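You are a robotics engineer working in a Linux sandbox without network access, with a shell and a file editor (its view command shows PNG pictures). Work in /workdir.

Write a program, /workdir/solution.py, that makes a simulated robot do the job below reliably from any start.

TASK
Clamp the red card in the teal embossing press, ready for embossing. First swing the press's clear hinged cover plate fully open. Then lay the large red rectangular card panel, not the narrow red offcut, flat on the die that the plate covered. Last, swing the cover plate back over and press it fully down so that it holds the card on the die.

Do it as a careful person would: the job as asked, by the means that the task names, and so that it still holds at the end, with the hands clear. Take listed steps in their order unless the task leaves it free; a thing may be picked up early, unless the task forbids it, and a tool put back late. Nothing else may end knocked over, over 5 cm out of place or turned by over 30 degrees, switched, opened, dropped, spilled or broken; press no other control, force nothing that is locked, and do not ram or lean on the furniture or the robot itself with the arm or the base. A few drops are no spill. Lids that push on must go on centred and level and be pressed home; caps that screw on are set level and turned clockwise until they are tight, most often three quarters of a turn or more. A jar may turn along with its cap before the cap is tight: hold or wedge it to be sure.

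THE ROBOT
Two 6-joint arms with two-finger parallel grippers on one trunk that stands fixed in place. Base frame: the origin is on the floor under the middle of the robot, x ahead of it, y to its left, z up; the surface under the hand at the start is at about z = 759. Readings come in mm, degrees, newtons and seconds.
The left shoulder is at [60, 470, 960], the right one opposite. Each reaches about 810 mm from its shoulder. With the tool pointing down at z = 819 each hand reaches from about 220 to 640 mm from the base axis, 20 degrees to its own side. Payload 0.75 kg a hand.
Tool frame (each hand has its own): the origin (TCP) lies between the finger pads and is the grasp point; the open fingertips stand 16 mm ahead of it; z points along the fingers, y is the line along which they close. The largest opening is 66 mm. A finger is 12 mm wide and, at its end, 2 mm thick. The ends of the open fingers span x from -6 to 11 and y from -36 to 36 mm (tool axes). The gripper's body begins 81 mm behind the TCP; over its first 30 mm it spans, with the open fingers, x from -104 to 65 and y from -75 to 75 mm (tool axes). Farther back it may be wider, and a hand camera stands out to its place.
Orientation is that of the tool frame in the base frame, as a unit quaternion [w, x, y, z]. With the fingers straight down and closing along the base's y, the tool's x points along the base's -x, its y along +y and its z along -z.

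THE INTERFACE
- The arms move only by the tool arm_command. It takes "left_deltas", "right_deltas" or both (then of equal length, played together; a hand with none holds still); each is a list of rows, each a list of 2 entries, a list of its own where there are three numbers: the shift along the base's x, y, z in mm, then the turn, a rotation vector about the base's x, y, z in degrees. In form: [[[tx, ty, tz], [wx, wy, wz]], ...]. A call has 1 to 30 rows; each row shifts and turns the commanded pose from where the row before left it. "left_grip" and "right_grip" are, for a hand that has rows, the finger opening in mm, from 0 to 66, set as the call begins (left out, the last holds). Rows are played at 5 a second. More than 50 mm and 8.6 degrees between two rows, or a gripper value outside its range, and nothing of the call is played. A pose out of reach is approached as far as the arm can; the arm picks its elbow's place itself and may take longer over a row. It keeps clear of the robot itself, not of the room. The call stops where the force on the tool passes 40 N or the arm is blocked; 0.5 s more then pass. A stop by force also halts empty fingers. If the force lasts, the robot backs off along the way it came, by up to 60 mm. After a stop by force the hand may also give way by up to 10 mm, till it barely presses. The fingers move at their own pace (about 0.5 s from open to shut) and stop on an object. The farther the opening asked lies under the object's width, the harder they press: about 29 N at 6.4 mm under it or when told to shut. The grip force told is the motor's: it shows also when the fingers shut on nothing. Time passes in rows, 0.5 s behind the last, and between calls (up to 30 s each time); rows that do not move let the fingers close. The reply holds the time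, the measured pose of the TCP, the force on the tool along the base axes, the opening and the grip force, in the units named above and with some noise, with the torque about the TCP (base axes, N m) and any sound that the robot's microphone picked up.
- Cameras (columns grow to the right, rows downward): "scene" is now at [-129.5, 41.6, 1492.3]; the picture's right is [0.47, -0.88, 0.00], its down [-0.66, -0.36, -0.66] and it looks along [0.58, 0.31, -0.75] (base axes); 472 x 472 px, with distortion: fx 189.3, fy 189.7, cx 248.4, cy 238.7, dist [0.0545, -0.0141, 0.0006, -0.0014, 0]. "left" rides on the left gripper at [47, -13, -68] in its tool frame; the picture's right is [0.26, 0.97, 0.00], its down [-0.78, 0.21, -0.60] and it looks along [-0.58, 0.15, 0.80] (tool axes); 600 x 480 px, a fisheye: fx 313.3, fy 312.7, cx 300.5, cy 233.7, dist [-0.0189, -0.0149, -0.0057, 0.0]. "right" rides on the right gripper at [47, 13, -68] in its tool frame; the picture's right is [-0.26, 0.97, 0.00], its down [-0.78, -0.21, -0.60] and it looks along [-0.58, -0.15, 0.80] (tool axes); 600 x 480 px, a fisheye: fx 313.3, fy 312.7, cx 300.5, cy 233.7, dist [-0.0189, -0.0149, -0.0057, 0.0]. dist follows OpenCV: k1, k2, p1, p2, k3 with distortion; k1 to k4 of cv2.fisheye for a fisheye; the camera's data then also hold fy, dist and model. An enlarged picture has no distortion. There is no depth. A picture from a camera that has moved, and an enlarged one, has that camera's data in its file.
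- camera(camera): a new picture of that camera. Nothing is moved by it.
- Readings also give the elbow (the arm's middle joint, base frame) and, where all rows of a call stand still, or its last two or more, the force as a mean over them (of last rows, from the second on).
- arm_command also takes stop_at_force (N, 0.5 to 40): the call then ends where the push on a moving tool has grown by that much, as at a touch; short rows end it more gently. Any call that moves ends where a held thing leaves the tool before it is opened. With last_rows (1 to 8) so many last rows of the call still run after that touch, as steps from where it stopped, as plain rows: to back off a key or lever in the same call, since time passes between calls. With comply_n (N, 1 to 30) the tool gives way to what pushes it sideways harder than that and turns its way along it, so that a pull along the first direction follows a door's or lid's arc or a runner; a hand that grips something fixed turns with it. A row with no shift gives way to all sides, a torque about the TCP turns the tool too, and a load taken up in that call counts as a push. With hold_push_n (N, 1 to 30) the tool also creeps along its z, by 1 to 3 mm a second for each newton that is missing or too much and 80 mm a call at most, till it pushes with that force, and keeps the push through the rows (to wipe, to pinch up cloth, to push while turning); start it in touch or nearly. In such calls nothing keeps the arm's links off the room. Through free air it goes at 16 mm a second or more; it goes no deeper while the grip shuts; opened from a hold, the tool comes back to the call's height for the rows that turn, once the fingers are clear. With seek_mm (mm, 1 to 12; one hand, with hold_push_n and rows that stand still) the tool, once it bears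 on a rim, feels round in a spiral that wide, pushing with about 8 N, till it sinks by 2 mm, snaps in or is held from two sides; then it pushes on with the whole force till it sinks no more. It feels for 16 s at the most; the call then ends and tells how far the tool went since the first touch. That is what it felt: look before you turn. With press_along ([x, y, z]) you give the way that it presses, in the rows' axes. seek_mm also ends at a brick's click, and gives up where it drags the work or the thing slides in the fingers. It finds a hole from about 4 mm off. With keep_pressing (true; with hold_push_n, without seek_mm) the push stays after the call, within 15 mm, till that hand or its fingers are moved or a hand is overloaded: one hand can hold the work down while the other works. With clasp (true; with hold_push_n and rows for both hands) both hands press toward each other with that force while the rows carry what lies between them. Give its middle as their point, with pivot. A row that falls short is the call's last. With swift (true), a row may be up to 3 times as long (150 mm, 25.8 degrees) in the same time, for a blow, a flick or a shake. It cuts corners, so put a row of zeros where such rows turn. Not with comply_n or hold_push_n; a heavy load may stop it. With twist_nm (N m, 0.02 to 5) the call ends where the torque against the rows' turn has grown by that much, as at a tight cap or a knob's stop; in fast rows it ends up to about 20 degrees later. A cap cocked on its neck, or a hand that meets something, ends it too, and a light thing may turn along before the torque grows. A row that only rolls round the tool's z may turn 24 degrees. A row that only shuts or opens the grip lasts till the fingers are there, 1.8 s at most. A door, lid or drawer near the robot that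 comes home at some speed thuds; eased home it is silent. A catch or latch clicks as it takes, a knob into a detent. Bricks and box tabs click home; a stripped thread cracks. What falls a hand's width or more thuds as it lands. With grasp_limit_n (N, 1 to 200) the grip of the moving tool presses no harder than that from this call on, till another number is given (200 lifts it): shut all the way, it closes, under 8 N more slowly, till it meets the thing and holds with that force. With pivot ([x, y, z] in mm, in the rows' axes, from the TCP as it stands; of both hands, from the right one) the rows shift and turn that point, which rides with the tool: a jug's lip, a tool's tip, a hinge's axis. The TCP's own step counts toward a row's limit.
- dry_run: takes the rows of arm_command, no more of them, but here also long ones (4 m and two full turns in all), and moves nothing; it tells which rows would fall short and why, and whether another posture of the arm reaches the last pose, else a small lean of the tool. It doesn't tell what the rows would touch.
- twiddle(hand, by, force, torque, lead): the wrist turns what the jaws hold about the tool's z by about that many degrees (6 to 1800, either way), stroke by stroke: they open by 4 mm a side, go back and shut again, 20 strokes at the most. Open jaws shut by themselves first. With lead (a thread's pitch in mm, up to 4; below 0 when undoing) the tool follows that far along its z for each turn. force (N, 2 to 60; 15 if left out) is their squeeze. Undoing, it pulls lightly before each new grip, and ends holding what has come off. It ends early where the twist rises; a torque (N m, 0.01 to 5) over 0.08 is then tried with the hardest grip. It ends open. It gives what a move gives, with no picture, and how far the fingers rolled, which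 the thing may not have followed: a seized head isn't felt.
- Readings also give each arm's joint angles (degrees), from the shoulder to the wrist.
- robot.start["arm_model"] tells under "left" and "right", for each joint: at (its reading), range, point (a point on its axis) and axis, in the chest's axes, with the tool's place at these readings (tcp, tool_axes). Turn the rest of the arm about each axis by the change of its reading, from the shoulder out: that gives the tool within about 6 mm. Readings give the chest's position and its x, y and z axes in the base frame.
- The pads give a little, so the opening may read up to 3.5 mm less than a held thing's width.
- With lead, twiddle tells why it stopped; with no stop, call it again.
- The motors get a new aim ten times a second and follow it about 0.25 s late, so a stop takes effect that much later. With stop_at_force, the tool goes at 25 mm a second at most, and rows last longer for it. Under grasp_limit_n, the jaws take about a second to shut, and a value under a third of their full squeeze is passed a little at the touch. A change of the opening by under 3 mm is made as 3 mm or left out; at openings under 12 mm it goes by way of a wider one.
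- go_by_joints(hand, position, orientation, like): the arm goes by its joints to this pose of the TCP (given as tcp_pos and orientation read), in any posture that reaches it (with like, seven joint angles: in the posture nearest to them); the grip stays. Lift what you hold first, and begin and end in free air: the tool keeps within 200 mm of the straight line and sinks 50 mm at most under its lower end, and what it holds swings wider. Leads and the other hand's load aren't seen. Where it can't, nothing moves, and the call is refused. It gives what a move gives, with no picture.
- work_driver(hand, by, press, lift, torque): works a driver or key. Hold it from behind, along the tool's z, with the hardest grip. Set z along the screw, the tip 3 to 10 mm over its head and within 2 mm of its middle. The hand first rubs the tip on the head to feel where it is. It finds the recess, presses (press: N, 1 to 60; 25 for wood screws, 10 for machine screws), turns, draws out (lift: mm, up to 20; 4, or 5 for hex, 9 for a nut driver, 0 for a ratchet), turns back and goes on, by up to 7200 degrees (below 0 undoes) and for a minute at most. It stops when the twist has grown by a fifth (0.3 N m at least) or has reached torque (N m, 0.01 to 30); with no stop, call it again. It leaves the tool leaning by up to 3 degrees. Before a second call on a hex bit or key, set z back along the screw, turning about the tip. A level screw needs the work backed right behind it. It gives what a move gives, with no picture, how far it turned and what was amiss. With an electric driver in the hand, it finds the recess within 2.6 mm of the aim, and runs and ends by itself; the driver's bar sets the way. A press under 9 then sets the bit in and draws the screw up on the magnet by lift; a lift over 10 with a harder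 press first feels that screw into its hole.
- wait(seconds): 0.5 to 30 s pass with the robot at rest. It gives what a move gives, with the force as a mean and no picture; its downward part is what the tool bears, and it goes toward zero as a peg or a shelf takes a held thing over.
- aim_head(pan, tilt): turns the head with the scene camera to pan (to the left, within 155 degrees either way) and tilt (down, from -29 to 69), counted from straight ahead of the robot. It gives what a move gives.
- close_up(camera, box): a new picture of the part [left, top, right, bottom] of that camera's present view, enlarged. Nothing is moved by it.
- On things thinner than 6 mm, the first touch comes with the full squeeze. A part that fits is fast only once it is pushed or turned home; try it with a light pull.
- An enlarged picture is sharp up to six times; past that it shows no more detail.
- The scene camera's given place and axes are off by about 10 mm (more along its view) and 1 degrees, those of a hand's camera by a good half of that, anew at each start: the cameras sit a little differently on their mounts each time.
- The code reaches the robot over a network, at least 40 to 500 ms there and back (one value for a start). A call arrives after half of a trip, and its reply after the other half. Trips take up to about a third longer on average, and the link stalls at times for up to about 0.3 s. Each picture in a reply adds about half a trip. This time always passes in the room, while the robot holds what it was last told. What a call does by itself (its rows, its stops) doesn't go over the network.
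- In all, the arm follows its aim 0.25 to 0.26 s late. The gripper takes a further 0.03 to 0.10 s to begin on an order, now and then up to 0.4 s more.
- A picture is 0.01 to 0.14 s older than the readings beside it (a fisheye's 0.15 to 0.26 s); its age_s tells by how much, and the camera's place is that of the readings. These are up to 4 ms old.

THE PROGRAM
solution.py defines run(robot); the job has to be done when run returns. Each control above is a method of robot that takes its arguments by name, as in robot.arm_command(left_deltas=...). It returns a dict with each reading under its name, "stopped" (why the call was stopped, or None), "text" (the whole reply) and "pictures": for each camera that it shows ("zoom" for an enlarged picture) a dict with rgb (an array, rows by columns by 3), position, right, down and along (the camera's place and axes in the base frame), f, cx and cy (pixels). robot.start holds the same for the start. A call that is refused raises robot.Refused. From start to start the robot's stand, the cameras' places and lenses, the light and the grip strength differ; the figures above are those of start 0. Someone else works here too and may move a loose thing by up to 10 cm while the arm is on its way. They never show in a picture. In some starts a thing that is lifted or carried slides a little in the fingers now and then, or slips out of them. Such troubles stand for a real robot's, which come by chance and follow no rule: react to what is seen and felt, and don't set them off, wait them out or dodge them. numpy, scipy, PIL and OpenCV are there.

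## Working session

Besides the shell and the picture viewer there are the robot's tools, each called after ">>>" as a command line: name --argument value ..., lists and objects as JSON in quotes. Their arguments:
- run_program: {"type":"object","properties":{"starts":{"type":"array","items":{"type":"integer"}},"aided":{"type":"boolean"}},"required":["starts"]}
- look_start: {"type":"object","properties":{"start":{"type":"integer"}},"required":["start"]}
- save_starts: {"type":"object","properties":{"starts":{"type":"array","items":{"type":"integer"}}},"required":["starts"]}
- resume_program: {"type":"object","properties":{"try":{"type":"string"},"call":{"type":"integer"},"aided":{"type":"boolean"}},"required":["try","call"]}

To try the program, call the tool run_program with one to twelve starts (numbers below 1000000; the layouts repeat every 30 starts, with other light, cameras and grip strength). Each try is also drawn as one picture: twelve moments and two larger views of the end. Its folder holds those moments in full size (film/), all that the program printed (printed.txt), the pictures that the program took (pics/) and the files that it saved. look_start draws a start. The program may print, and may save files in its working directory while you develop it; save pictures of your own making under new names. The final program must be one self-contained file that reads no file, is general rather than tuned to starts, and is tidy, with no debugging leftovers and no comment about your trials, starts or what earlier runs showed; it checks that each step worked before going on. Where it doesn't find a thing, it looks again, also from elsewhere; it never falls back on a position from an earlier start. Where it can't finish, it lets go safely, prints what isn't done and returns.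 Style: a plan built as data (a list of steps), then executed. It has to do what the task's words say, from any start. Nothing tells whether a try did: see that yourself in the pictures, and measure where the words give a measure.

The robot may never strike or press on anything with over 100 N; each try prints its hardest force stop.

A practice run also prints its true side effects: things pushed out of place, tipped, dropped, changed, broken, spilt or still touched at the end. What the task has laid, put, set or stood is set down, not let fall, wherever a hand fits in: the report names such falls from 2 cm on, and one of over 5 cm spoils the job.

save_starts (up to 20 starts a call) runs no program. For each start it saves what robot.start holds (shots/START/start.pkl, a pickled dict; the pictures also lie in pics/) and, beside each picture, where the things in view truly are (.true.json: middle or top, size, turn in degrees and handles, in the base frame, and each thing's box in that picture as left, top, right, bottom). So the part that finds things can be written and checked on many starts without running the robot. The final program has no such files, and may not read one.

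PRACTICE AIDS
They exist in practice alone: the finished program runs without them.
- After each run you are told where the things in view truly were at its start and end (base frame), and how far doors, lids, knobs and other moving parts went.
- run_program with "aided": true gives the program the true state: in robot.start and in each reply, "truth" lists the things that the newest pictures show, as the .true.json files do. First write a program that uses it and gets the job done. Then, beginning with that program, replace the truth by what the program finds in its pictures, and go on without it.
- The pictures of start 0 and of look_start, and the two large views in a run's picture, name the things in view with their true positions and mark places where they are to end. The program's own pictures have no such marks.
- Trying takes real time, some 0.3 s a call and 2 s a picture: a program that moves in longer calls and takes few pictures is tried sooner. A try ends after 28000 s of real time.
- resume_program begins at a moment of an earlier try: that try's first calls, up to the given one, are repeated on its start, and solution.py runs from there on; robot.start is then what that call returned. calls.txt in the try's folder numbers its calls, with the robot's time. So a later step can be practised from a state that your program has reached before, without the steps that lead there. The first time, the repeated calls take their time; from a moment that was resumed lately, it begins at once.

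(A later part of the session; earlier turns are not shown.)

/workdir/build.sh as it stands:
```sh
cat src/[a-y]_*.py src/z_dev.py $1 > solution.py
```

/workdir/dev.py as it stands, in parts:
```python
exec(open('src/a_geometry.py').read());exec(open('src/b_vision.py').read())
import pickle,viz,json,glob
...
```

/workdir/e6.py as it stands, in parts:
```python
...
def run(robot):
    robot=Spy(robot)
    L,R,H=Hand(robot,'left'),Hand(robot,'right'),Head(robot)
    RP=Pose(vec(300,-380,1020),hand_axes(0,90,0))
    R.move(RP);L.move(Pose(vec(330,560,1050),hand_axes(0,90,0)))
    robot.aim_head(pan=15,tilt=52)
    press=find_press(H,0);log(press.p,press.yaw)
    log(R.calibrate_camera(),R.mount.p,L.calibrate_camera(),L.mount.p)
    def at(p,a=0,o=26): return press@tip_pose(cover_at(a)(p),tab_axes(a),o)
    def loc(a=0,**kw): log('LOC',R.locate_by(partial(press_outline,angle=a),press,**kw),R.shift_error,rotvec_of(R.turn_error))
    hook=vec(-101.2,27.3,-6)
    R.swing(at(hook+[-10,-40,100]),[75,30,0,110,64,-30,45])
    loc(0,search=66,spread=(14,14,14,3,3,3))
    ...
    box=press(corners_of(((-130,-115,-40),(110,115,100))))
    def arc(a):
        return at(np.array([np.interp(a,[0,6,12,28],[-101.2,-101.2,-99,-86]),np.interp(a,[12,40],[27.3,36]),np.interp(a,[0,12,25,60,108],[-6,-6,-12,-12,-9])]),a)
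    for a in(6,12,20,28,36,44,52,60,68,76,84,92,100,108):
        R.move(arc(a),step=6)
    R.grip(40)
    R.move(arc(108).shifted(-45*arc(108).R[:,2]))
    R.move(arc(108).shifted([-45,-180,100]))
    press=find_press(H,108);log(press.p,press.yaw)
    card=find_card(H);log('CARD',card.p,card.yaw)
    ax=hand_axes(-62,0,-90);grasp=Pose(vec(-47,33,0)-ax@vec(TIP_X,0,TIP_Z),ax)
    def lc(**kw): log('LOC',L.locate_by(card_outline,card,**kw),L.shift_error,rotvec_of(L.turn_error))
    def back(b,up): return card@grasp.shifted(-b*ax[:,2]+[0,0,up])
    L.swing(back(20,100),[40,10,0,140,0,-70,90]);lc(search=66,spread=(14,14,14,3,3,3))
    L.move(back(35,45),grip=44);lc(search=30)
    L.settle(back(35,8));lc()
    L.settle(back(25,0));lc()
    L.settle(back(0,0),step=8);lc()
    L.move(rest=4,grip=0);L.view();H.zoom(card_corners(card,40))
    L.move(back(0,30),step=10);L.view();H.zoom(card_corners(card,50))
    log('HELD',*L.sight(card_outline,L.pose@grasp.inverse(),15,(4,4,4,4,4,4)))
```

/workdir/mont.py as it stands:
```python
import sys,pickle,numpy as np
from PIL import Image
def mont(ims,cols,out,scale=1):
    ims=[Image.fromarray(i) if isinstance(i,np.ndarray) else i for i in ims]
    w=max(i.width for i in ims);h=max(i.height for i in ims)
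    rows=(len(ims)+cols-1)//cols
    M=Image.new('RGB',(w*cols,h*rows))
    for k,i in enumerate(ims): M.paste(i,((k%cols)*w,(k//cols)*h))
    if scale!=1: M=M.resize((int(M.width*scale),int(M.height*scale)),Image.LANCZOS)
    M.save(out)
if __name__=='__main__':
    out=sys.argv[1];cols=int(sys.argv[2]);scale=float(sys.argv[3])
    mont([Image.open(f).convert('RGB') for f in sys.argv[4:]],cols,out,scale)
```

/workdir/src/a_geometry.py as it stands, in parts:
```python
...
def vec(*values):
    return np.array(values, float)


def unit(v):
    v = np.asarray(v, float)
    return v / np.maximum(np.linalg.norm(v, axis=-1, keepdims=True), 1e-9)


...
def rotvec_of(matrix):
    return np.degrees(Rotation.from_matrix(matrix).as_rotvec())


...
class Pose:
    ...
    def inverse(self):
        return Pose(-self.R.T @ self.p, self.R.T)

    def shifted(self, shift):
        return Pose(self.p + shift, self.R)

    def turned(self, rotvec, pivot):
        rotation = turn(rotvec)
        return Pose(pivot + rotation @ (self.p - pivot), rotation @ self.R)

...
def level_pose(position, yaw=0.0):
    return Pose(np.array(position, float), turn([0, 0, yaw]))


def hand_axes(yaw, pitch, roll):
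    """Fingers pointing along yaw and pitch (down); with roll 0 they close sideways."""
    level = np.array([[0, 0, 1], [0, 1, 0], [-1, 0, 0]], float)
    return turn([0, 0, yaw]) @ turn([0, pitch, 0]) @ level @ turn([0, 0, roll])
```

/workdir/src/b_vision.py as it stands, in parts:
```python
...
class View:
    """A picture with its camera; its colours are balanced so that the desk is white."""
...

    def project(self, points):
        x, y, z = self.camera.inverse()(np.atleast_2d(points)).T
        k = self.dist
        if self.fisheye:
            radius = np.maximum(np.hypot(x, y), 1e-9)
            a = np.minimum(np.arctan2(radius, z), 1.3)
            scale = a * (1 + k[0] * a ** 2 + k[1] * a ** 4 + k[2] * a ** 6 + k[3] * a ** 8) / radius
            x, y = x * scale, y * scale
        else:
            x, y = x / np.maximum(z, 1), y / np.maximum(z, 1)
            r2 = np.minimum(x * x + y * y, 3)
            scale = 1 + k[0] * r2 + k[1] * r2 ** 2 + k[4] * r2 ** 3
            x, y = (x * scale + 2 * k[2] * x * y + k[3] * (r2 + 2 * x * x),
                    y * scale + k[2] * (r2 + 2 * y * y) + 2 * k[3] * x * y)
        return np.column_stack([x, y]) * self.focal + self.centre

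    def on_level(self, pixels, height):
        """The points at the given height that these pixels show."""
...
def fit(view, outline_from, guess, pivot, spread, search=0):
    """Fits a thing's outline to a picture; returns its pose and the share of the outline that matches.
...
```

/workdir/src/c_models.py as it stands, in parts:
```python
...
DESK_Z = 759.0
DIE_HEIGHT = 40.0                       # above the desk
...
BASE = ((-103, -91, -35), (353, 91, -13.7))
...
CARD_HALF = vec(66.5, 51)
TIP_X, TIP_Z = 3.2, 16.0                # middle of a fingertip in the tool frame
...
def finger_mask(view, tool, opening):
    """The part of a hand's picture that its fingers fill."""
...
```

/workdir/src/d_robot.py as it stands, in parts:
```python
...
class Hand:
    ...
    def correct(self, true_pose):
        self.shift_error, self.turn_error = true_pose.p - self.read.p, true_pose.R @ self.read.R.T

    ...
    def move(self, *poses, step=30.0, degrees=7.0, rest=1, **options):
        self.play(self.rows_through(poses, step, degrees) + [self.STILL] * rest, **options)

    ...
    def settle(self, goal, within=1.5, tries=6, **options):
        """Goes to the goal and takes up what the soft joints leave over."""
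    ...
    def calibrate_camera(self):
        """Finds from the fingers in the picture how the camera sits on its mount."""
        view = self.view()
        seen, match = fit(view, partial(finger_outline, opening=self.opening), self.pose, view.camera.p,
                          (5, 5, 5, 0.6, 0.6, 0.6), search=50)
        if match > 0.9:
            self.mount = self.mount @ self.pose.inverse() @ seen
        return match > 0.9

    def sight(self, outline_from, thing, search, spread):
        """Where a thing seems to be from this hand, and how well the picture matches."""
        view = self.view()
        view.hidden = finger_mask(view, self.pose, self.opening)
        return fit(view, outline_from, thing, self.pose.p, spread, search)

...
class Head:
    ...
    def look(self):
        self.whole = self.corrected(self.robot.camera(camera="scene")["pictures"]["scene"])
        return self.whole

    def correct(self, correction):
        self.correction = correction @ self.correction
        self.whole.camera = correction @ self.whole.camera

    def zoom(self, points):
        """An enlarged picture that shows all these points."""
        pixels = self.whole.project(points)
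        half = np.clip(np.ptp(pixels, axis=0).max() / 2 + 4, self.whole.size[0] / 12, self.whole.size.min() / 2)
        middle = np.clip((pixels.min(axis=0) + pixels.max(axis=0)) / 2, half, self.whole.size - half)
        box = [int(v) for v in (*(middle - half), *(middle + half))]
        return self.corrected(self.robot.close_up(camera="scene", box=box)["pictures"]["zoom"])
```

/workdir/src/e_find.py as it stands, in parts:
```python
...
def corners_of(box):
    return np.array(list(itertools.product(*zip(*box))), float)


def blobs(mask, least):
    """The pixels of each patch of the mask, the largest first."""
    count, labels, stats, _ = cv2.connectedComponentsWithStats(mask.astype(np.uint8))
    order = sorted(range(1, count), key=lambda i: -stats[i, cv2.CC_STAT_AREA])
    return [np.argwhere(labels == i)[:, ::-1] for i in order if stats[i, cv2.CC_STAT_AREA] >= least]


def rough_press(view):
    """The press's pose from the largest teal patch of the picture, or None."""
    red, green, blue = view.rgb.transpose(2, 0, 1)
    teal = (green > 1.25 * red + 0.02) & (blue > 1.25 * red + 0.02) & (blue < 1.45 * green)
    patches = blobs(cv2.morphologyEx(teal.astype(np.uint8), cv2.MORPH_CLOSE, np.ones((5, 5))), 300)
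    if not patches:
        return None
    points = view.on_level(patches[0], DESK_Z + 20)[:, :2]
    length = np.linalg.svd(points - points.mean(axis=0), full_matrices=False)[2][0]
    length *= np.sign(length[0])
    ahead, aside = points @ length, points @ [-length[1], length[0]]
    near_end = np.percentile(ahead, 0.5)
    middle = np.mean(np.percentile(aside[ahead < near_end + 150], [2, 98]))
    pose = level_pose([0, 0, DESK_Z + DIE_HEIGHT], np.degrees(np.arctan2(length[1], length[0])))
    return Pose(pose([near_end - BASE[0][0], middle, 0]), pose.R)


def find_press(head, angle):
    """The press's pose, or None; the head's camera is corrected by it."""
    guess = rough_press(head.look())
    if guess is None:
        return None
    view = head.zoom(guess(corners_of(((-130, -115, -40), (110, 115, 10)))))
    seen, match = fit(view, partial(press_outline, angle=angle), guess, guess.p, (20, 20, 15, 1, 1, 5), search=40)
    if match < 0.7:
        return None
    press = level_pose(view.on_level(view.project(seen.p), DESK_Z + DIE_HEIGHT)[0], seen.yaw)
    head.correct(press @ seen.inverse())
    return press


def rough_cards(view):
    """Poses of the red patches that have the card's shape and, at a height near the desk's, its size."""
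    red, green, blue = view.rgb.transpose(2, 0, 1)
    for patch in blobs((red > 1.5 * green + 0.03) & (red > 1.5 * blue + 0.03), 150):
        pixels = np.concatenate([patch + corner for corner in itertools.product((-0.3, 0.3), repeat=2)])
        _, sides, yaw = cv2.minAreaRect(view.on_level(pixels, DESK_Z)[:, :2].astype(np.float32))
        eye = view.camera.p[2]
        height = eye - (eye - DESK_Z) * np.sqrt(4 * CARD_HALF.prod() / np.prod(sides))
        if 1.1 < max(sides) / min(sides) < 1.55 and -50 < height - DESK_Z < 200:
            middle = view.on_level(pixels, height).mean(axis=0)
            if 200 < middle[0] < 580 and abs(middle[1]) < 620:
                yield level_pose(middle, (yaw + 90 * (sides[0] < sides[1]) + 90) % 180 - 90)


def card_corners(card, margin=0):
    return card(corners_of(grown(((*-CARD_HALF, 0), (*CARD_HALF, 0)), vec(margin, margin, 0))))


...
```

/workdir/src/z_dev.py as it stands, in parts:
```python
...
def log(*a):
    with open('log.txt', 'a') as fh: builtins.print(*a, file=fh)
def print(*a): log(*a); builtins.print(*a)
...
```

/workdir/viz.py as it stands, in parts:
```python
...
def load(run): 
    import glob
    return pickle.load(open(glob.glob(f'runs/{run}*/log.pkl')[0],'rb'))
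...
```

```bash
cd /workdir && cat > lg.sh <<'E'
sed -n "${2:-1},${3:-999}p" runs/$1/log.txt | grep -v "d \[0 0 0\]" | grep -v " camera " | sed 's/ op [0-9.]* q/ q/; s/  */ /g' | awk '/^ miss/{printf "%s",$0;next}{printf "\n%s",$0}' | cut -c1-${4:-190}; echo
E
sh lg.sh 011_start0 | tail -4; sh lg.sh 011_start1 | tail -n +3; cd runs/011_start1; ls fit*.jpg | tail -1; python3 ../../mont.py /tmp/m.png 4 0.8 $(ls ../011_start0/fit*.jpg | tail -1) $(ls fit*.jpg | tail -8) $(ls pics/*left.png | tail -3 | head -1) $(ls pics/*zoom.png | tail -2) && echo ok
```

```text
 #41 t58.9 r d [ -0.7 -182.1 83.1] p [266.3, -211.0, 1007.9] F [2.4, 15.1, -3.8] q [ 86 -7 134 105 -74 142]  miss [ 0.8 2.1 13.2] [ 1. -0.3 -0.2]
 #43 close_up scene cover 108.0 bed 0.0 card [400.0, 350.0, 857.0] -90.0 0
 fit08 press_outline 0.24 shift [-12.5 -7.4 -2. ] turn [-0.6 -0.2 14. ] at [406.1 112.5 797. ] 0.5s

 #2 t8.1 l d [ 12. 419.4 7.3] p [330.5, 561.9, 1055.1] F [-12.8, -5.9, -9.0] q [-20 -13 106 2 89 -20]  miss [0.5 1.9 5.1] [-1.6 0.1 0.1]
 #5 close_up scene cover -0.0 bed 0.0 card [400.0, 250.0, 857.0] -90.0 0
 fit01 press_outline 0.92 shift [ 0. -0.1 2.1] turn [ 0.4 -0.4 2.3] at [422.1 -5. 801.1] 0.4s
[423.8 -5.1 799. ] 1.023971385374474
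 fit02 finger_outline 1.00 shift [ 3.1 -8.8 2.1] turn [0.1 0.4 0.2] at [ 301.7 -390. 1029.6] 0.3s
 fit03 finger_outline 0.90 shift [ 2.8 2.7 -1.9] turn [-0.1 -0. 1.5] at [ 334.1 566.7 1054.6] 0.3s
True [-2.7 -8.5 -1.8] False [0. 0. 0.]
 fit04 press_outline 0.98 shift [-16.4 -27.4 -0.3] turn [-1.6 -1.8 0.5] at [410.7 -34.4 801.8] 0.8s
LOC 31.894745236049115 [16.6 27.2 0.5] [ 1.6 1.8 -0.5]
 #13 t24.3 r d [-22.2 -16.7 -53.5] p [288.9, -46.4, 858.1] F [2.6, 2.3, 6.2] q [ 70 22 128 41 -34 65]  miss [ 0.7 -1.8 1.3] [ 0.1 0. -0.1]
 fit05 press_outline 0.94 shift [-0. 1.2 0.7] turn [-0.2 0.1 -0.1] at [423.7 -4.3 799.5] 0.4s
LOC 1.4051380930503108 [16.6 26. -0.3] [ 1.8 1.7 -0.4]
 #16 t28.4 r d [ 1. 19.9 -27. ] p [287.7, -30.1, 826.3] F [-2.7, -10.1, 7.7] q [ 72 29 124 41 -37 67]  miss [-0.3 1.3 -0.2] [-0.3 0.1 -0.1]
 fit06 press_outline 0.96 shift [0.4 0. 0.4] turn [-0.1 0.2 -0. ] at [424.1 -5.1 799. ] 0.3s
LOC 0.6050375163440731 [16.2 26. -0.7] [ 1.9 1.5 -0.4]
 #19 t32.2 r d [ 8.9 6.2 -13.5] p [293.1, -22.7, 812.3] F [-3.5, -9.4, 8.7] q [ 71 32 122 38 -38 69]  miss [-1.2 -0.4 -0.6] [ 0.1 -0.3 -0. ]
 fit07 press_outline 0.94 shift [ 0.1 -0.3 0.2] turn [-0.1 0. 0.1] at [423.9 -5.4 799.2] 0.3s
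LOC 0.40615403606474954 [16.1 26.3 -0.9] [ 2. 1.5 -0.5]
 #22 t36.8 r d [ 9.2 8.3 -1. ] p [303.4, -13.5, 811.8] F [-4.9, -11.0, 5.7] q [ 70 33 119 38 -36 68]  miss [ 0.2 -0. -1.4] [ 0.3 0.2 -0. ]
 #23 t38.6 r d [ 0.4 -0.6 23.6] p [304.2, -15.3, 817.0] F [2.1, 11.4, -13.6] q [ 70 32 119 41 -33 70]  miss [ 0.3 -1.4 -5.5] [-1.2 0.6 -0.1]
 #24 t40.6 r d [ 1. 1.2 16. ] p [305.7, -15.5, 831.8] F [4.5, 8.4, -12.5] q [ 71 30 119 45 -35 73]  miss [-0.8 -0. 0.2] [ 0.1 -0.5 -0.1]
 #25 t42.7 r d [ 8.4 4.4 13. ] p [311.4, -13.6, 844.4] F [-5.5, -10.7, -6.9] q [ 73 30 115 63 -38 72]  miss [-1. 2.2 3.9] [-0.1 -0.5 -0.5]
 #26 t44.7 r d [ 5. -7.9 -10.7] p [317.4, -16.6, 851.3] F [-4.5, -12.5, 3.3] q [ 75 31 112 75 -42 77]  miss [-0.2 1.2 0.4] [-0.3 -0.6 0.2]
 #27 t46.5 r d [-2.1 -5.6 11.8] p [318.1, -21.3, 865.3] F [-1.7, -9.5, 5.3] q [ 77 31 108 87 -49 82]  miss [2.8 0.9 2.2] [ 0. -0.1 -0.8]
 #28 t48.2 r d [-5. -7.8 8.9] p [313.3, -29.8, 873.7] F [-1.7, -12.4, 4.5] q [ 79 31 107 92 -55 89]  miss [ 0.2 -0.7 -0.5] [-0.6 -0.4 0.3]
 #29 t50.3 r d [-1.3 -5.6 25.5] p [311.3, -37.4, 880.7] F [1.3, -1.4, -8.8] q [ 80 31 106 94 -59 96]  miss [-0.2 0.8 -2.7] [-0.1 0. -0.2]
 #30 t52.3 r d [ -2.2 -15.2 6.9] p [310.9, -49.7, 890.7] F [3.9, 12.4, -10.5] q [ 80 30 106 96 -63 103]  miss [ 1.1 -1.3 -0.6] [-0.3 -0.4 -0. ]
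 #31 t54.4 r d [-1.9 -6.1 10.7] p [308.2, -58.6, 900.9] F [2.3, 3.1, -10.5] q [ 81 30 106 99 -68 110]  miss [-0.1 1.3 3. ] [ 0.2 -0.5 -0.3]
 #32 t56.5 r d [ -1.1 -17.6 -1.2] p [307.5, -72.5, 902.3] F [3.6, 15.3, -9.0] q [ 81 29 109 98 -68 118]  miss [ 0. 0.3 -0.1] [-0.3 0.1 0.1]
 #33 t58.3 r d [ -0.5 -14.1 2.6] p [307.3, -86.4, 906.0] F [4.0, 14.3, -9.5] q [ 81 27 112 96 -70 129]  miss [0.3 0.2 1.1] [ 0.2 -0.4 -0.2]
 #34 t60.1 r d [ -0.7 -14.2 -0.6] p [306.4, -100.2, 907.8] F [1.9, 13.1, -8.6] q [ 81 26 116 95 -70 138]  miss [-0.2 0.4 2.4] [-0.1 0. -0. ]
 #35 t62.1 r d [ 1.4 -14.6 -5. ] p [307.7, -114.9, 904.9] F [0.7, 12.1, -6.7] q [ 81 24 119 93 -69 149]  miss [ 1.4 -0.3 0.8] [ 0.1 -0.2 -0.1]
 #36 t64.0 r d [ -1.7 -13.3 -4.2] p [307.1, -127.3, 902.8] F [0.5, 10.6, -4.0] q [ 80 23 122 92 -69 158]  miss [1.1 0.9 2.1] [-0.3 -0.2 0.1]
 #38 t68.0 r d [-44.9 -2. 13.9] p [262.3, -129.0, 915.9] F [2.3, 13.2, -10.8] q [ 88 20 123 99 -74 157]  miss [-1.4 -0. -0.2] [ 0.3 -0.1 -0. ]
 #39 t71.2 r d [ 0.5 -180.3 84.8] p [260.3, -306.7, 1008.5] F [1.6, 13.1, -4.0] q [ 86 -25 154 102 -75 142]  miss [-0.7 1.5 7.8] [ 1. -0.1 -0.4]
 #41 close_up scene cover 108.0 bed 0.0 card [400.0, 250.0, 857.0] -90.0 0
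 fit08 press_outline 0.93 shift [3.6 1.5 0.1] turn [-0.2 -0.2 6. ] at [423.9 -5. 799.1] 0.5s
[423.9 -5. 799. ] 0.9276192813495588
 #43 close_up scene cover 108.0 bed 0.0 card [400.0, 250.0, 857.0] -90.0 0
 fit09 card_outline 1.00 shift [ 22.2 11.3 -30.5] turn [-0.2 -0.2 -0.1] at [415.2 275.1 855.5] 0.2s
CARD [415.2 275.1 855.5] 0.852884451411249
 fit10 card_outline 1.00 shift [ -3.2 -24.7 -5.1] turn [-1.8 1.9 0.1] at [409. 247.4 850.6] 0.5s
LOC 25.423823766198385 [ 3.1 24.5 6. ] [ 1.8 -1.9 -0.1]
 #47 t84.0 l d [-11. -10.8 -60.5] p [342.4, 330.0, 893.7] F [3.8, 3.2, 6.9] q [-10 30 153 -71 -91 90]  miss [-0.5 0.9 -0.8] [0. 0.1 0.5]
 fit11 card_outline 1.00 shift [-1.7 0.5 0.1] turn [ 0.7 -0. 0.1] at [413.7 276.2 854.7] 0.2s
LOC 1.761295166803264 [ 4.7 24. 5.9] [ 1.1 -1.8 -0.2]
 #50 t88.0 l d [ 2.2 -0.1 -35.2] p [343.1, 329.5, 859.0] F [-6.2, -0.2, 9.4] q [-10 39 150 -72 -93 84]  miss [ 1.9 -0.1 1.4] [-0.3 0. 0. ]
 #51 t89.5 l d [-5.9 -0.7 -1.6] p [341.5, 328.8, 857.9] F [7.4, 2.0, 3.6] q [-10 40 150 -72 -93 83]  miss [ 0.3 -0.8 0.3] [ 0. -0.3 -0.4]
 fit12 card_outline 0.98 shift [-4. 2.5 -0.3] turn [ 0.1 0.2 -0.3] at [410.8 277.3 854.8] 0.1s
LOC 4.730620292792973 [ 8.7 21.5 6.2] [ 1. -2.1 0.1]
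 #54 t93.3 l d [ 5.9 -4.1 -8.3] p [342.3, 324.6, 848.6] F [-5.2, 2.5, 10.9] q [ -9 42 149 -70 -93 82]  miss [ 0.3 1.3 -0.8] [0.2 0.2 0.2]
 #55 t94.7 l d [-0.3 -1.3 0.8] p [342.5, 323.6, 848.2] F [-4.6, 1.9, 4.1] q [ -9 42 149 -70 -93 82]  miss [ 0.5 0.3 -1.2] [ 0.3 -0. 0.2]
 fit13 card_outline 0.96 shift [-3. 2.3 0.2] turn [ 0. -0.1 -0.1] at [412.1 277.2 855.8] 0.1s
LOC 3.8207536907143096 [11.8 19.2 6. ] [ 1. -2. 0.2]
 #58 t98.9 l d [ 10.6 -19.5 6.6] p [349.4, 304.9, 848.5] F [-8.8, 1.8, -6.6] q [ -3 42 148 -65 -94 84]  miss [-1.7 1.2 -1.1] [-0.2 0.4 0.2]
 #59 t100.5 l d [ 1.4 -1.3 -0.7] p [351.4, 303.7, 848.4] F [-8.4, -0.9, -7.6] q [ -3 41 148 -64 -94 84]  miss [ 0.3 -0. -1.2] [ 0.1 0.2 -0. ]
 fit14 card_outline 0.97 shift [ 2.3 -3.1 -0.3] turn [-0.1 -0.1 0.3] at [417.7 272.2 855.4] 0.1s
LOC 3.8391089976209205 [ 9.5 22.3 6.3] [ 1.1 -2. -0. ]
 #65 close_up scene cover 108.0 bed 0.0 card [402.0, 249.0, 859.0] -90.0 3
 #66 t109.5 l d [-4. -3. 24.1] p [352.3, 300.6, 871.6] F [6.6, 1.9, -15.2] q [ -2 34 150 -63 -91 90]  miss [-1. -0.1 -7.6] [ 0.5 1.4 -0.2]
 #69 close_up scene cover 108.0 bed 0.0 card [401.0, 246.0, 871.0] -90.0 2
 fit15 card_outline 0.96 shift [-0.9 0.3 -5.1] turn [0.2 0.1 1.4] at [414. 276.4 871. ] 0.1s
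HELD Pose(p=array([414. , 276.4, 871. ]), R=array([[ 1., -0., 0.],
 [ 0., 1., -0.],
 [-0., 0., 1.]])) 0.9583333333333334

fit15.jpg
ok
```

View /tmp/m.png

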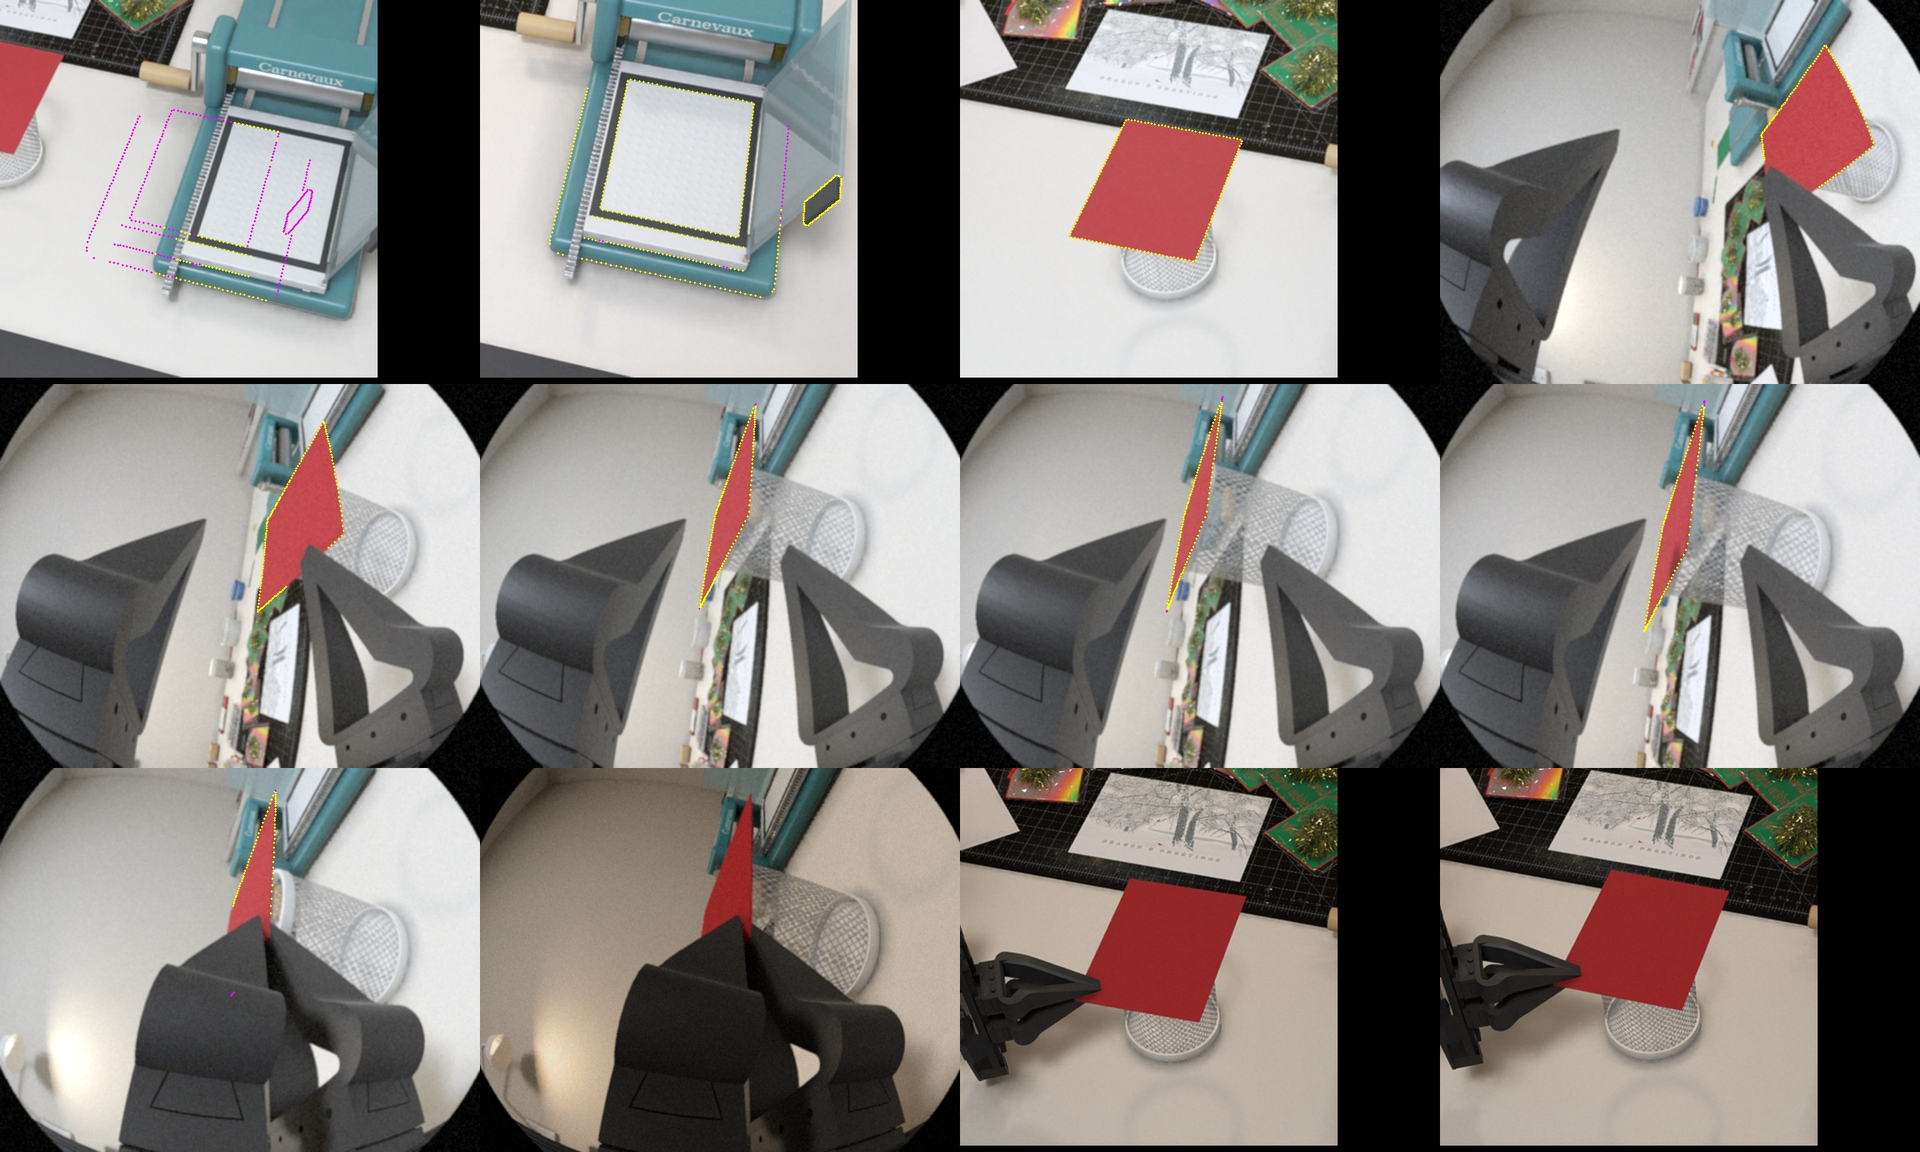

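```bash
cd /workdir && python3 - <<'E'
s=open('src/e_find.py').read()
a=s.index('def find_press');b=s.index('def rough_cards')
s=s[:a]+'''def find_press(head, angle, last=None):
    """The press's pose, or None; the head's camera is corrected by it."""
    rough = rough_press(head.look())
    for guess in filter(None, (last, rough)):
        view = head.zoom(guess(corners_of(((-130, -115, -40), (110, 115, 10)))))
        seen, match = fit(view, partial(press_outline, angle=angle), guess, guess.p, (20, 20, 15, 1, 1, 5), 60)
        if match > 0.7:
            press = level_pose(view.on_level(view.project(seen.p), DESK_Z + DIE_HEIGHT)[0], seen.yaw)
            head.correct(press @ seen.inverse())
            return press
    return None


'''+s[b:]
s=s.replace('''    red, green, blue = view.rgb.transpose(2, 0, 1)
    for patch in blobs((red > 1.5 * green + 0.03) & (red > 1.5 * blue + 0.03), 150):''','''    for patch in blobs(view.red(), 150):''')
open('src/e_find.py','w').write(s)
s=open('src/b_vision.py').read()
s=s.replace('''    def project(self''','''    def red(self):
        return self.rgb[..., 0] > 1.5 * self.rgb[..., 1:].max(axis=2) + 0.03

    def teal(self):
        red, green, blue = self.rgb.transpose(2, 0, 1)
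        return (np.minimum(green, blue) > 1.25 * red + 0.02) & (blue < 1.45 * green)

    def project(self''',1)
open('src/b_vision.py','w').write(s)
E
python3 - <<'E'
from dev import *
from PIL import Image
def loadpic(f):
    p=json.load(open(f.replace('.png','.json')));p['rgb']=np.array(Image.open(f).convert('RGB'));return p
ims=[]
for f in sorted(glob.glob('runs/011_start*/pics/*scene.png')):
    if '000_' in f: continue
    v=View(loadpic(f));a=(255*np.clip(v.rgb,0,1)**.7).astype(np.uint8);a[v.teal()]=(255,255,0);ims.append(cv2.resize(a[150:330,220:400],None,fx=2,fy=2,interpolation=0))
mont(ims,5,'/tmp/m.png');print(len(ims))
E
```

```text
5
```

View /tmp/m.png

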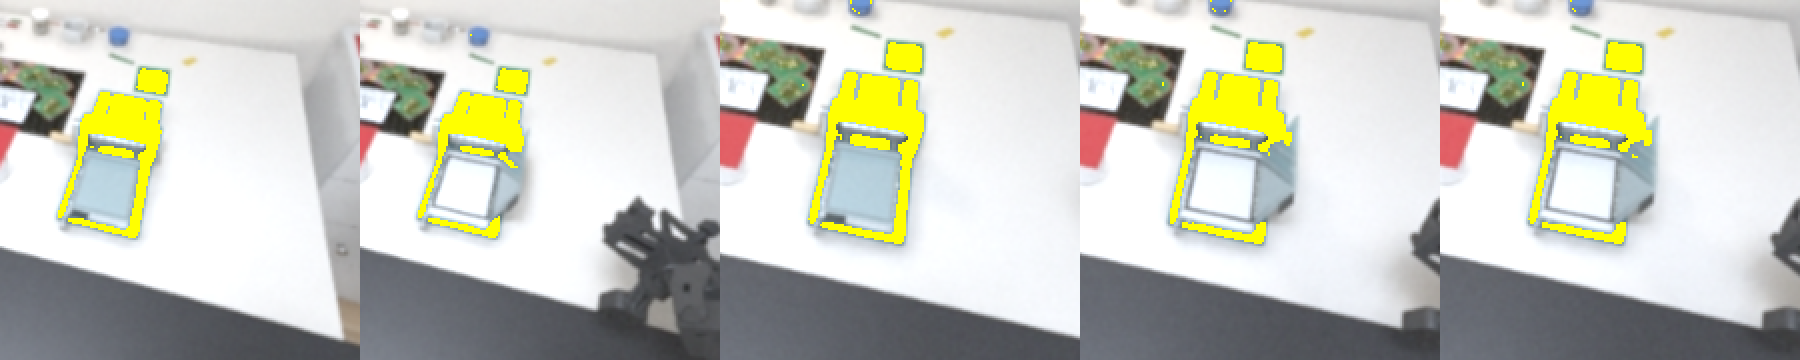

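```bash
cd /workdir && python3 - <<'E'
s=open('src/e_find.py').read()
a=s.index('def rough_press');b=s.index('def find_press')
s=s[:a]+'''def bounding_rectangle(points):
    """The long and the short side of the least rectangle round the points, and the long side's yaw."""
    _, sides, yaw = cv2.minAreaRect(points[:, :2].astype(np.float32))
    return max(sides), min(sides), (yaw + 90 * (sides[0] < sides[1]) + 90) % 180 - 90


def rough_press(view):
    """The press's pose from the near end of the picture's largest teal patch, or None."""
    teal = cv2.morphologyEx(view.teal().astype(np.uint8), cv2.MORPH_OPEN, np.ones((2, 2)))
    patches = blobs(cv2.morphologyEx(teal, cv2.MORPH_CLOSE, np.ones((11, 11))), 300)
    if not patches:
        return None
    points = view.on_level(patches[0], DESK_Z + 20)
    pose = level_pose([0, 0, DESK_Z + DIE_HEIGHT], bounding_rectangle(points)[2])
    ahead, aside, _ = pose.inverse()(points).T
    middle = np.mean(np.percentile(aside[ahead < ahead.min() + 80], [1, 99]))
    return Pose(pose([ahead.min() - BASE[0][0], middle, 0]), pose.R)


'''+s[b:]
s=s.replace('''        _, sides, yaw = cv2.minAreaRect(view.on_level(pixels, DESK_Z)[:, :2].astype(np.float32))
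        eye = view.camera.p[2]
        height = eye - (eye - DESK_Z) * np.sqrt(4 * CARD_HALF.prod() / np.prod(sides))
        if 1.1 < max(sides) / min(sides) < 1.55 and''','''        length, width, yaw = bounding_rectangle(view.on_level(pixels, DESK_Z))
        eye = view.camera.p[2]
        height = eye - (eye - DESK_Z) * np.sqrt(4 * CARD_HALF.prod() / (length * width))
        if 1.1 < length / width < 1.55 and''').replace("level_pose(middle, (yaw + 90 * (sides[0] < sides[1]) + 90) % 180 - 90)","level_pose(middle, yaw)")
open('src/e_find.py','w').write(s)
E
cat >> dev.py <<'E'
exec(open('src/c_models.py').read());exec(open('src/e_find.py').read())
from PIL import Image
def loadpic(f):
    p=json.load(open(f.replace('.png','.json')));p['rgb']=np.array(Image.open(f).convert('RGB'));return p
E
python3 - <<'E'
from dev import *
for f in sorted(glob.glob('runs/011_start*/pics/*scene.png')):
    if '000_' in f: continue
    P=rough_press(View(loadpic(f)));print(f,P.p,round(P.yaw,1))
for n in range(30):
    v=View(pickle.load(open(f'shots/{n}/start.pkl','rb'))['pictures']['scene']);P=rough_press(v)
    T={t['name']:t for t in json.load(open(f'shots/{n}/pics/000_scene.true.json'))['things']}
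    d=T.get('die of the embossing press',{}).get('top',[0,0,0]);c=T.get('card panel',{}).get('centre',[0,0,0])
    print(n,None if P is None else ((P.p-d).round()[:2],round(P.yaw)),[((k.p-c).round(),round(k.yaw)) for k in rough_cards(v)])
E
python3 - <<'E'
s=open('e6.py').read()
s=s.replace("L.move(Pose(vec(330,560,1050),hand_axes(0,90,0)))","L.move(Pose(vec(300,560,1050),hand_axes(80,90,0)))").replace("find_press(H,108)","find_press(H,108,press)")
s=s[:s.index("    L.settle(back(35,8))")]+'''    L.settle(back(25,0));lc(spread=(.5,.5,5,1,1,.5),search=0)
    L.settle(back(0,0),step=8)
    L.move(rest=4,grip=0);H.zoom(card_corners(card,40))
    L.move(back(0,35),step=10)
    seen,m=L.sight(card_outline,L.pose@grasp.inverse(),15,(1,1,4,4,4,1));held=L.pose.inverse()@seen;log('HELD',(held@grasp).p,rotvec_of((held@grasp).R))
    def tilted(tilt,up):
        P=level_pose([0,0,0]).turned(tilt*unit(vec(.8,.6,0)),vec(66.5,-51,0));return press@P.shifted([0,0,up])
    def look():
        v=L.view();v.hidden=finger_mask(v,L.pose,L.opening)|(cv2.dilate(v.red().astype(np.uint8),np.ones((9,9)))>0);return v
    def lp(search,spread):
        v=look();seen,m=fit(v,partial(press_outline,angle=108),press,L.pose.p,spread,search)
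        if m>.7: L.correct(press@seen.inverse()@L.pose)
        log('LOC',m,L.shift_error,rotvec_of(L.turn_error))
    def lk():
        g=L.pose@held;v=H.zoom(card_corners(g,30));seen,m=fit(v,card_outline,g,g.p,(6,6,1,1,1,3),15);log('CARD',press.inverse()(seen.p),rotvec_of(press.R.T@seen.R));return L.pose.inverse()@seen
    over=tilted(16,60)@held.inverse()
    L.move(tilted(16,75).shifted([0,120,0])@held.inverse(),over);lp(40,(8,8,8,2,2,2));lk()
    L.settle(tilted(16,15)@held.inverse());lp(15,(4,4,4,2,2,2));held=lk()
    L.settle(tilted(16,1)@held.inverse(),step=5);lp(0,(3,3,3,1,1,1));held=lk()
    box=press(corners_of(((-110,-70,0),(80,90,40))))
    tip=press.inverse()(L.pose([TIP_X,0,TIP_Z]));log('tip',tip)
    def lower(p,yaw,pitch,o):
        ax=hand_axes(yaw,pitch,-90);return press@Pose(p-ax@vec(TIP_X,o/2,TIP_Z),ax)
    L.move(rest=4,grip=20);H.zoom(box);L.view()
    L.move(lower(vec(*tip[:2],12),-58,25,20),step=5);H.zoom(box);L.view()
    L.settle(lower(vec(*tip[:2],5),-55,33,20),step=5);H.zoom(box);L.view()
    out=-hand_axes(-55,0,0)[:,2]
    for d in(10,20,30):
        L.move(lower(vec(*tip[:2],5)+d*out,-55,33,20),step=5);H.zoom(box);L.view()
    L.move(L.pose.shifted([-20,60,80]))
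    g=press;seen,m=fit(H.zoom(box),card_outline,g,g.p,(15,15,.1,.1,.1,8),40);log('LAID',press.inverse()(seen.p),seen.yaw-press.yaw)
'''
open('e6.py','w').write(s)
s=open('src/d_robot.py').read().replace("if match > 0.9:","if match > 0.8:").replace("return match > 0.9","return match > 0.8");open('src/d_robot.py','w').write(s)
E
sh build.sh e6.py
```

```text
runs/011_start0/pics/005_scene.png [398.16  43.02 799.  ] -1.1
runs/011_start0/pics/051_scene.png [393.48  48.36 799.  ] 2.7
runs/011_start1/pics/005_scene.png [414.83  -5.62 799.  ] 3.4
runs/011_start1/pics/051_scene.png [414.83  -5.5  799.  ] 3.4
runs/011_start1/pics/053_scene.png [414.83  -5.5  799.  ] 3.4
0 (array([ -4., -26.]), 0) [(array([-19., -37.,  34.]), 0)]
1 (array([14., 20.]), 3) [(array([-7., 12., 31.]), 1)]
2 (array([-40.,  17.]), 3) [(array([-47.,   7.,  18.]), 1)]
3 (array([-4., -8.]), 0) [(array([-28., -21.,  42.]), 1)]
4 (array([ -7., -13.]), 1) [(array([-22., -23.,  35.]), -1)]
5 (array([14., 29.]), 1) [(array([-18.,  14.,  51.]), 2)]
6 (array([ 12., -16.]), -1) [(array([-30., -35.,  59.]), 2)]
7 (array([-12.,   5.]), 2) [(array([-42., -13.,  62.]), 0)]
8 (array([-18.,   7.]), 2) [(array([-62., -17.,  71.]), 2)]
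9 (array([-19.,  -5.]), 4) [(array([-30., -18.,  21.]), 0)]
10 (array([-4., -3.]), -3) [(array([-18.,  -6.,  37.]), 0)]
11 (array([-24.,  -4.]), 1) [(array([-35., -17.,  22.]), 0)]
12 (array([ 5., -2.]), 1) [(array([-34., -26.,  60.]), 1)]
13 (array([-16.,  11.]), 1) [(array([-24.,   2.,  14.]), 1)]
14 (array([-13.,   5.]), -1) [(array([-44., -13.,  59.]), 0)]
15 (array([-2., -1.]), 1) [(array([-10., -10.,  17.]), 2)]
16 (array([8., 8.]), 1) [(array([-30.,  -3.,  51.]), 3)]
17 (array([-19.,  11.]), 3) [(array([-30.,  -3.,  28.]), 1)]
18 (array([25., -6.]), 0) [(array([-26., -23.,  78.]), 1)]
19 (array([-2.,  6.]), 2) [(array([-30., -12.,  43.]), 3)]
20 (array([-24.,  -4.]), -1) [(array([-43., -16.,  43.]), 0)]
21 (array([-4., -5.]), -1) [(array([-23., -15.,  38.]), 1)]
22 (array([  8., -12.]), 1) [(array([-33., -32.,  64.]), 2)]
23 (array([18., 18.]), 4) [(array([-41., -12.,  82.]), 4)]
24 (array([-33.,  -0.]), 1) [(array([-56., -17.,  31.]), 3)]
25 (array([-0.,  6.]), 3) [(array([-29., -11.,  51.]), 2)]
26 (array([-2., -1.]), 2) [(array([-14., -11.,  14.]), 1)]
27 (array([-12.,   5.]), 3) [(array([-45., -16.,  54.]), 2)]
28 (array([-11.,  -3.]), 2) [(array([-39., -22.,  49.]), 0)]
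29 (array([ -1., -17.]), 1) [(array([-42., -37.,  55.]), 4)]
```

>>> run_program --starts '[0,1]' --aided true

```text
start 0: the program ran to its end; ended at 118 s after 102 calls; force stops 0; side effects: none; picture: runs/012_start0/film.png
truly, at the start (base frame, mm): press cover plate middle [403.0, 71.0, 801.0], turned to -0.0 degrees (shut 0.0, open 108.0); card panel middle [400.0, 350.0, 857.0], turned -90.0 degrees; die of the embossing press top [405.0, 70.0, 799.0], turned -90.0 degrees; floating hinge of the press cover middle [405.0, 6.0, 801.0], slid to -0.3 (shut 0.0, open 1.0); press bed middle [405.0, 72.0, 794.0], slid to 0.0 (shut 0.0, open 250.0); roller bearings middle [530.0, 70.0, 823.0], slid to -0.0 (shut 0.0, open 3.0); press roller middle [530.0, 70.0, 820.0], turned to -0.0 degrees (shut 0.0, open 360.0); embossing press middle [530.0, 70.0, 815.0], turned -90.0 degrees; pen pot middle [400.0, 350.0, 808.0], turned -90.0 degrees; press crank middle [530.0, 196.0, 809.0], turned to 0.0 degrees (shut 0.0, open 1800.0)
truly, at the end (base frame, mm): press cover plate middle [403.0, -14.0, 863.0], turned to 108.0 degrees (shut 0.0, open 108.0); card panel middle [404.0, 69.0, 799.0], turned -89.0 degrees; die of the embossing press top [405.0, 70.0, 799.0], turned -90.0 degrees; press bed middle [405.0, 72.0, 794.0], slid to 0.0 (shut 0.0, open 250.0); pen pot middle [400.0, 350.0, 808.0], turned -90.0 degrees; floating hinge of the press cover middle [405.0, 6.0, 801.0], slid to -0.6 (shut 0.0, open 1.0); press crank middle [530.0, 196.0, 809.0], turned to 0.1 degrees (shut 0.0, open 1800.0); roller bearings middle [530.0, 70.0, 823.0], slid to -0.0 (shut 0.0, open 3.0); press roller middle [530.0, 70.0, 820.0], turned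 to 0.0 degrees (shut 0.0, open 360.0); embossing press middle [530.0, 70.0, 815.0], turned -90.0 degrees; gift tag middle [676.0, 273.0, 769.0], turned -124.0 degrees; cover of the winter card middle [648.0, 430.0, 763.0], turned to -0.0 degrees (shut 0.0, open 170.0); winter card middle [648.0, 430.0, 762.0], turned -90.0 degrees
truly, parts that move: press cover plate turns from 0 (shut) to 108 (open) degrees: -0 at the start, -0 to 108 on the way, 108 at the end; floating hinge of the press cover slides from 0 (shut) to 1 (open) mm: -0.3 at the start, -0.6 to 1.2 on the way, -0.6 at the end; press bed slides from 0 (shut) to 250 (open) mm: 0 at the start, 0 to 0 on the way, 0 at the end; roller bearings slides from 0 (shut) to 3 (open) mm: -0 at the start, -0 to -0 on the way, -0 at the end; press roller turns from 0 (shut) to 360 (open) degrees: -0 at the start, -0 to -0 on the way, 0 at the end; press crank turns from 0 (shut) to 1800 (open) degrees: 0 at the start, 0 to 0.1 on the way, 0.1 at the end; cover of the winter card turns from 0 (shut) to 170 (open) degrees: -0 at the start, -0 to -0 on the way, -0 at the end

start 1: the program ran to its end; ended at 156 s after 101 calls; force stops 0; side effects: none; picture: runs/012_start1/film.png
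truly, at the start (base frame, mm): press cover plate middle [403.0, -29.0, 801.0], turned to -0.0 degrees (shut 0.0, open 108.0); card panel middle [400.0, 250.0, 857.0], turned -90.0 degrees; die of the embossing press top [405.0, -30.0, 799.0], turned -90.0 degrees; floating hinge of the press cover middle [405.0, -94.0, 801.0], slid to -0.3 (shut 0.0, open 1.0); press bed middle [405.0, -28.0, 794.0], slid to 0.0 (shut 0.0, open 250.0); pen pot middle [400.0, 250.0, 808.0], turned -90.0 degrees; roller bearings middle [530.0, -30.0, 823.0], slid to -0.0 (shut 0.0, open 3.0); press roller middle [530.0, -30.0, 820.0], turned to -0.0 degrees (shut 0.0, open 360.0); embossing press middle [530.0, -30.0, 815.0], turned -90.0 degrees; press crank middle [530.0, 97.0, 809.0], turned to 0.0 degrees (shut 0.0, open 1800.0); gift tag middle [676.0, 174.0, 769.0], turned -124.0 degrees
truly, at the end (base frame, mm): press cover plate middle [403.0, -114.0, 863.0], turned to 108.0 degrees (shut 0.0, open 108.0); card panel middle [408.0, -34.0, 799.0], turned -89.0 degrees; die of the embossing press top [405.0, -30.0, 799.0], turned -90.0 degrees; press bed middle [405.0, -28.0, 794.0], slid to 0.0 (shut 0.0, open 250.0); pen pot middle [400.0, 250.0, 808.0], turned -90.0 degrees; floating hinge of the press cover middle [405.0, -94.0, 801.0], slid to -0.6 (shut 0.0, open 1.0); press crank middle [530.0, 97.0, 809.0], turned to 0.1 degrees (shut 0.0, open 1800.0); roller bearings middle [530.0, -30.0, 823.0], slid to -0.0 (shut 0.0, open 3.0); press roller middle [530.0, -30.0, 820.0], turned to 0.0 degrees (shut 0.0, open 360.0); embossing press middle [530.0, -30.0, 815.0], turned -90.0 degrees; gift tag middle [676.0, 174.0, 769.0], turned -124.0 degrees; cover of the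 winter card middle [648.0, 330.0, 763.0], turned to -0.0 degrees (shut 0.0, open 170.0); winter card middle [648.0, 330.0, 762.0], turned -90.0 degrees
truly, parts that move: press cover plate turns from 0 (shut) to 108 (open) degrees: -0 at the start, -0 to 108 on the way, 108 at the end; floating hinge of the press cover slides from 0 (shut) to 1 (open) mm: -0.3 at the start, -0.6 to 1.2 on the way, -0.6 at the end; press bed slides from 0 (shut) to 250 (open) mm: 0 at the start, 0 to 0 on the way, 0 at the end; roller bearings slides from 0 (shut) to 3 (open) mm: -0 at the start, -0 to -0 on the way, -0 at the end; press roller turns from 0 (shut) to 360 (open) degrees: -0 at the start, -0 to -0 on the way, 0 at the end; press crank turns from 0 (shut) to 1800 (open) degrees: 0 at the start, 0 to 0.1 on the way, 0.1 at the end; cover of the winter card turns from 0 (shut) to 170 (open) degrees: -0 at the start, -0 to -0 on the way, -0 at the end
```

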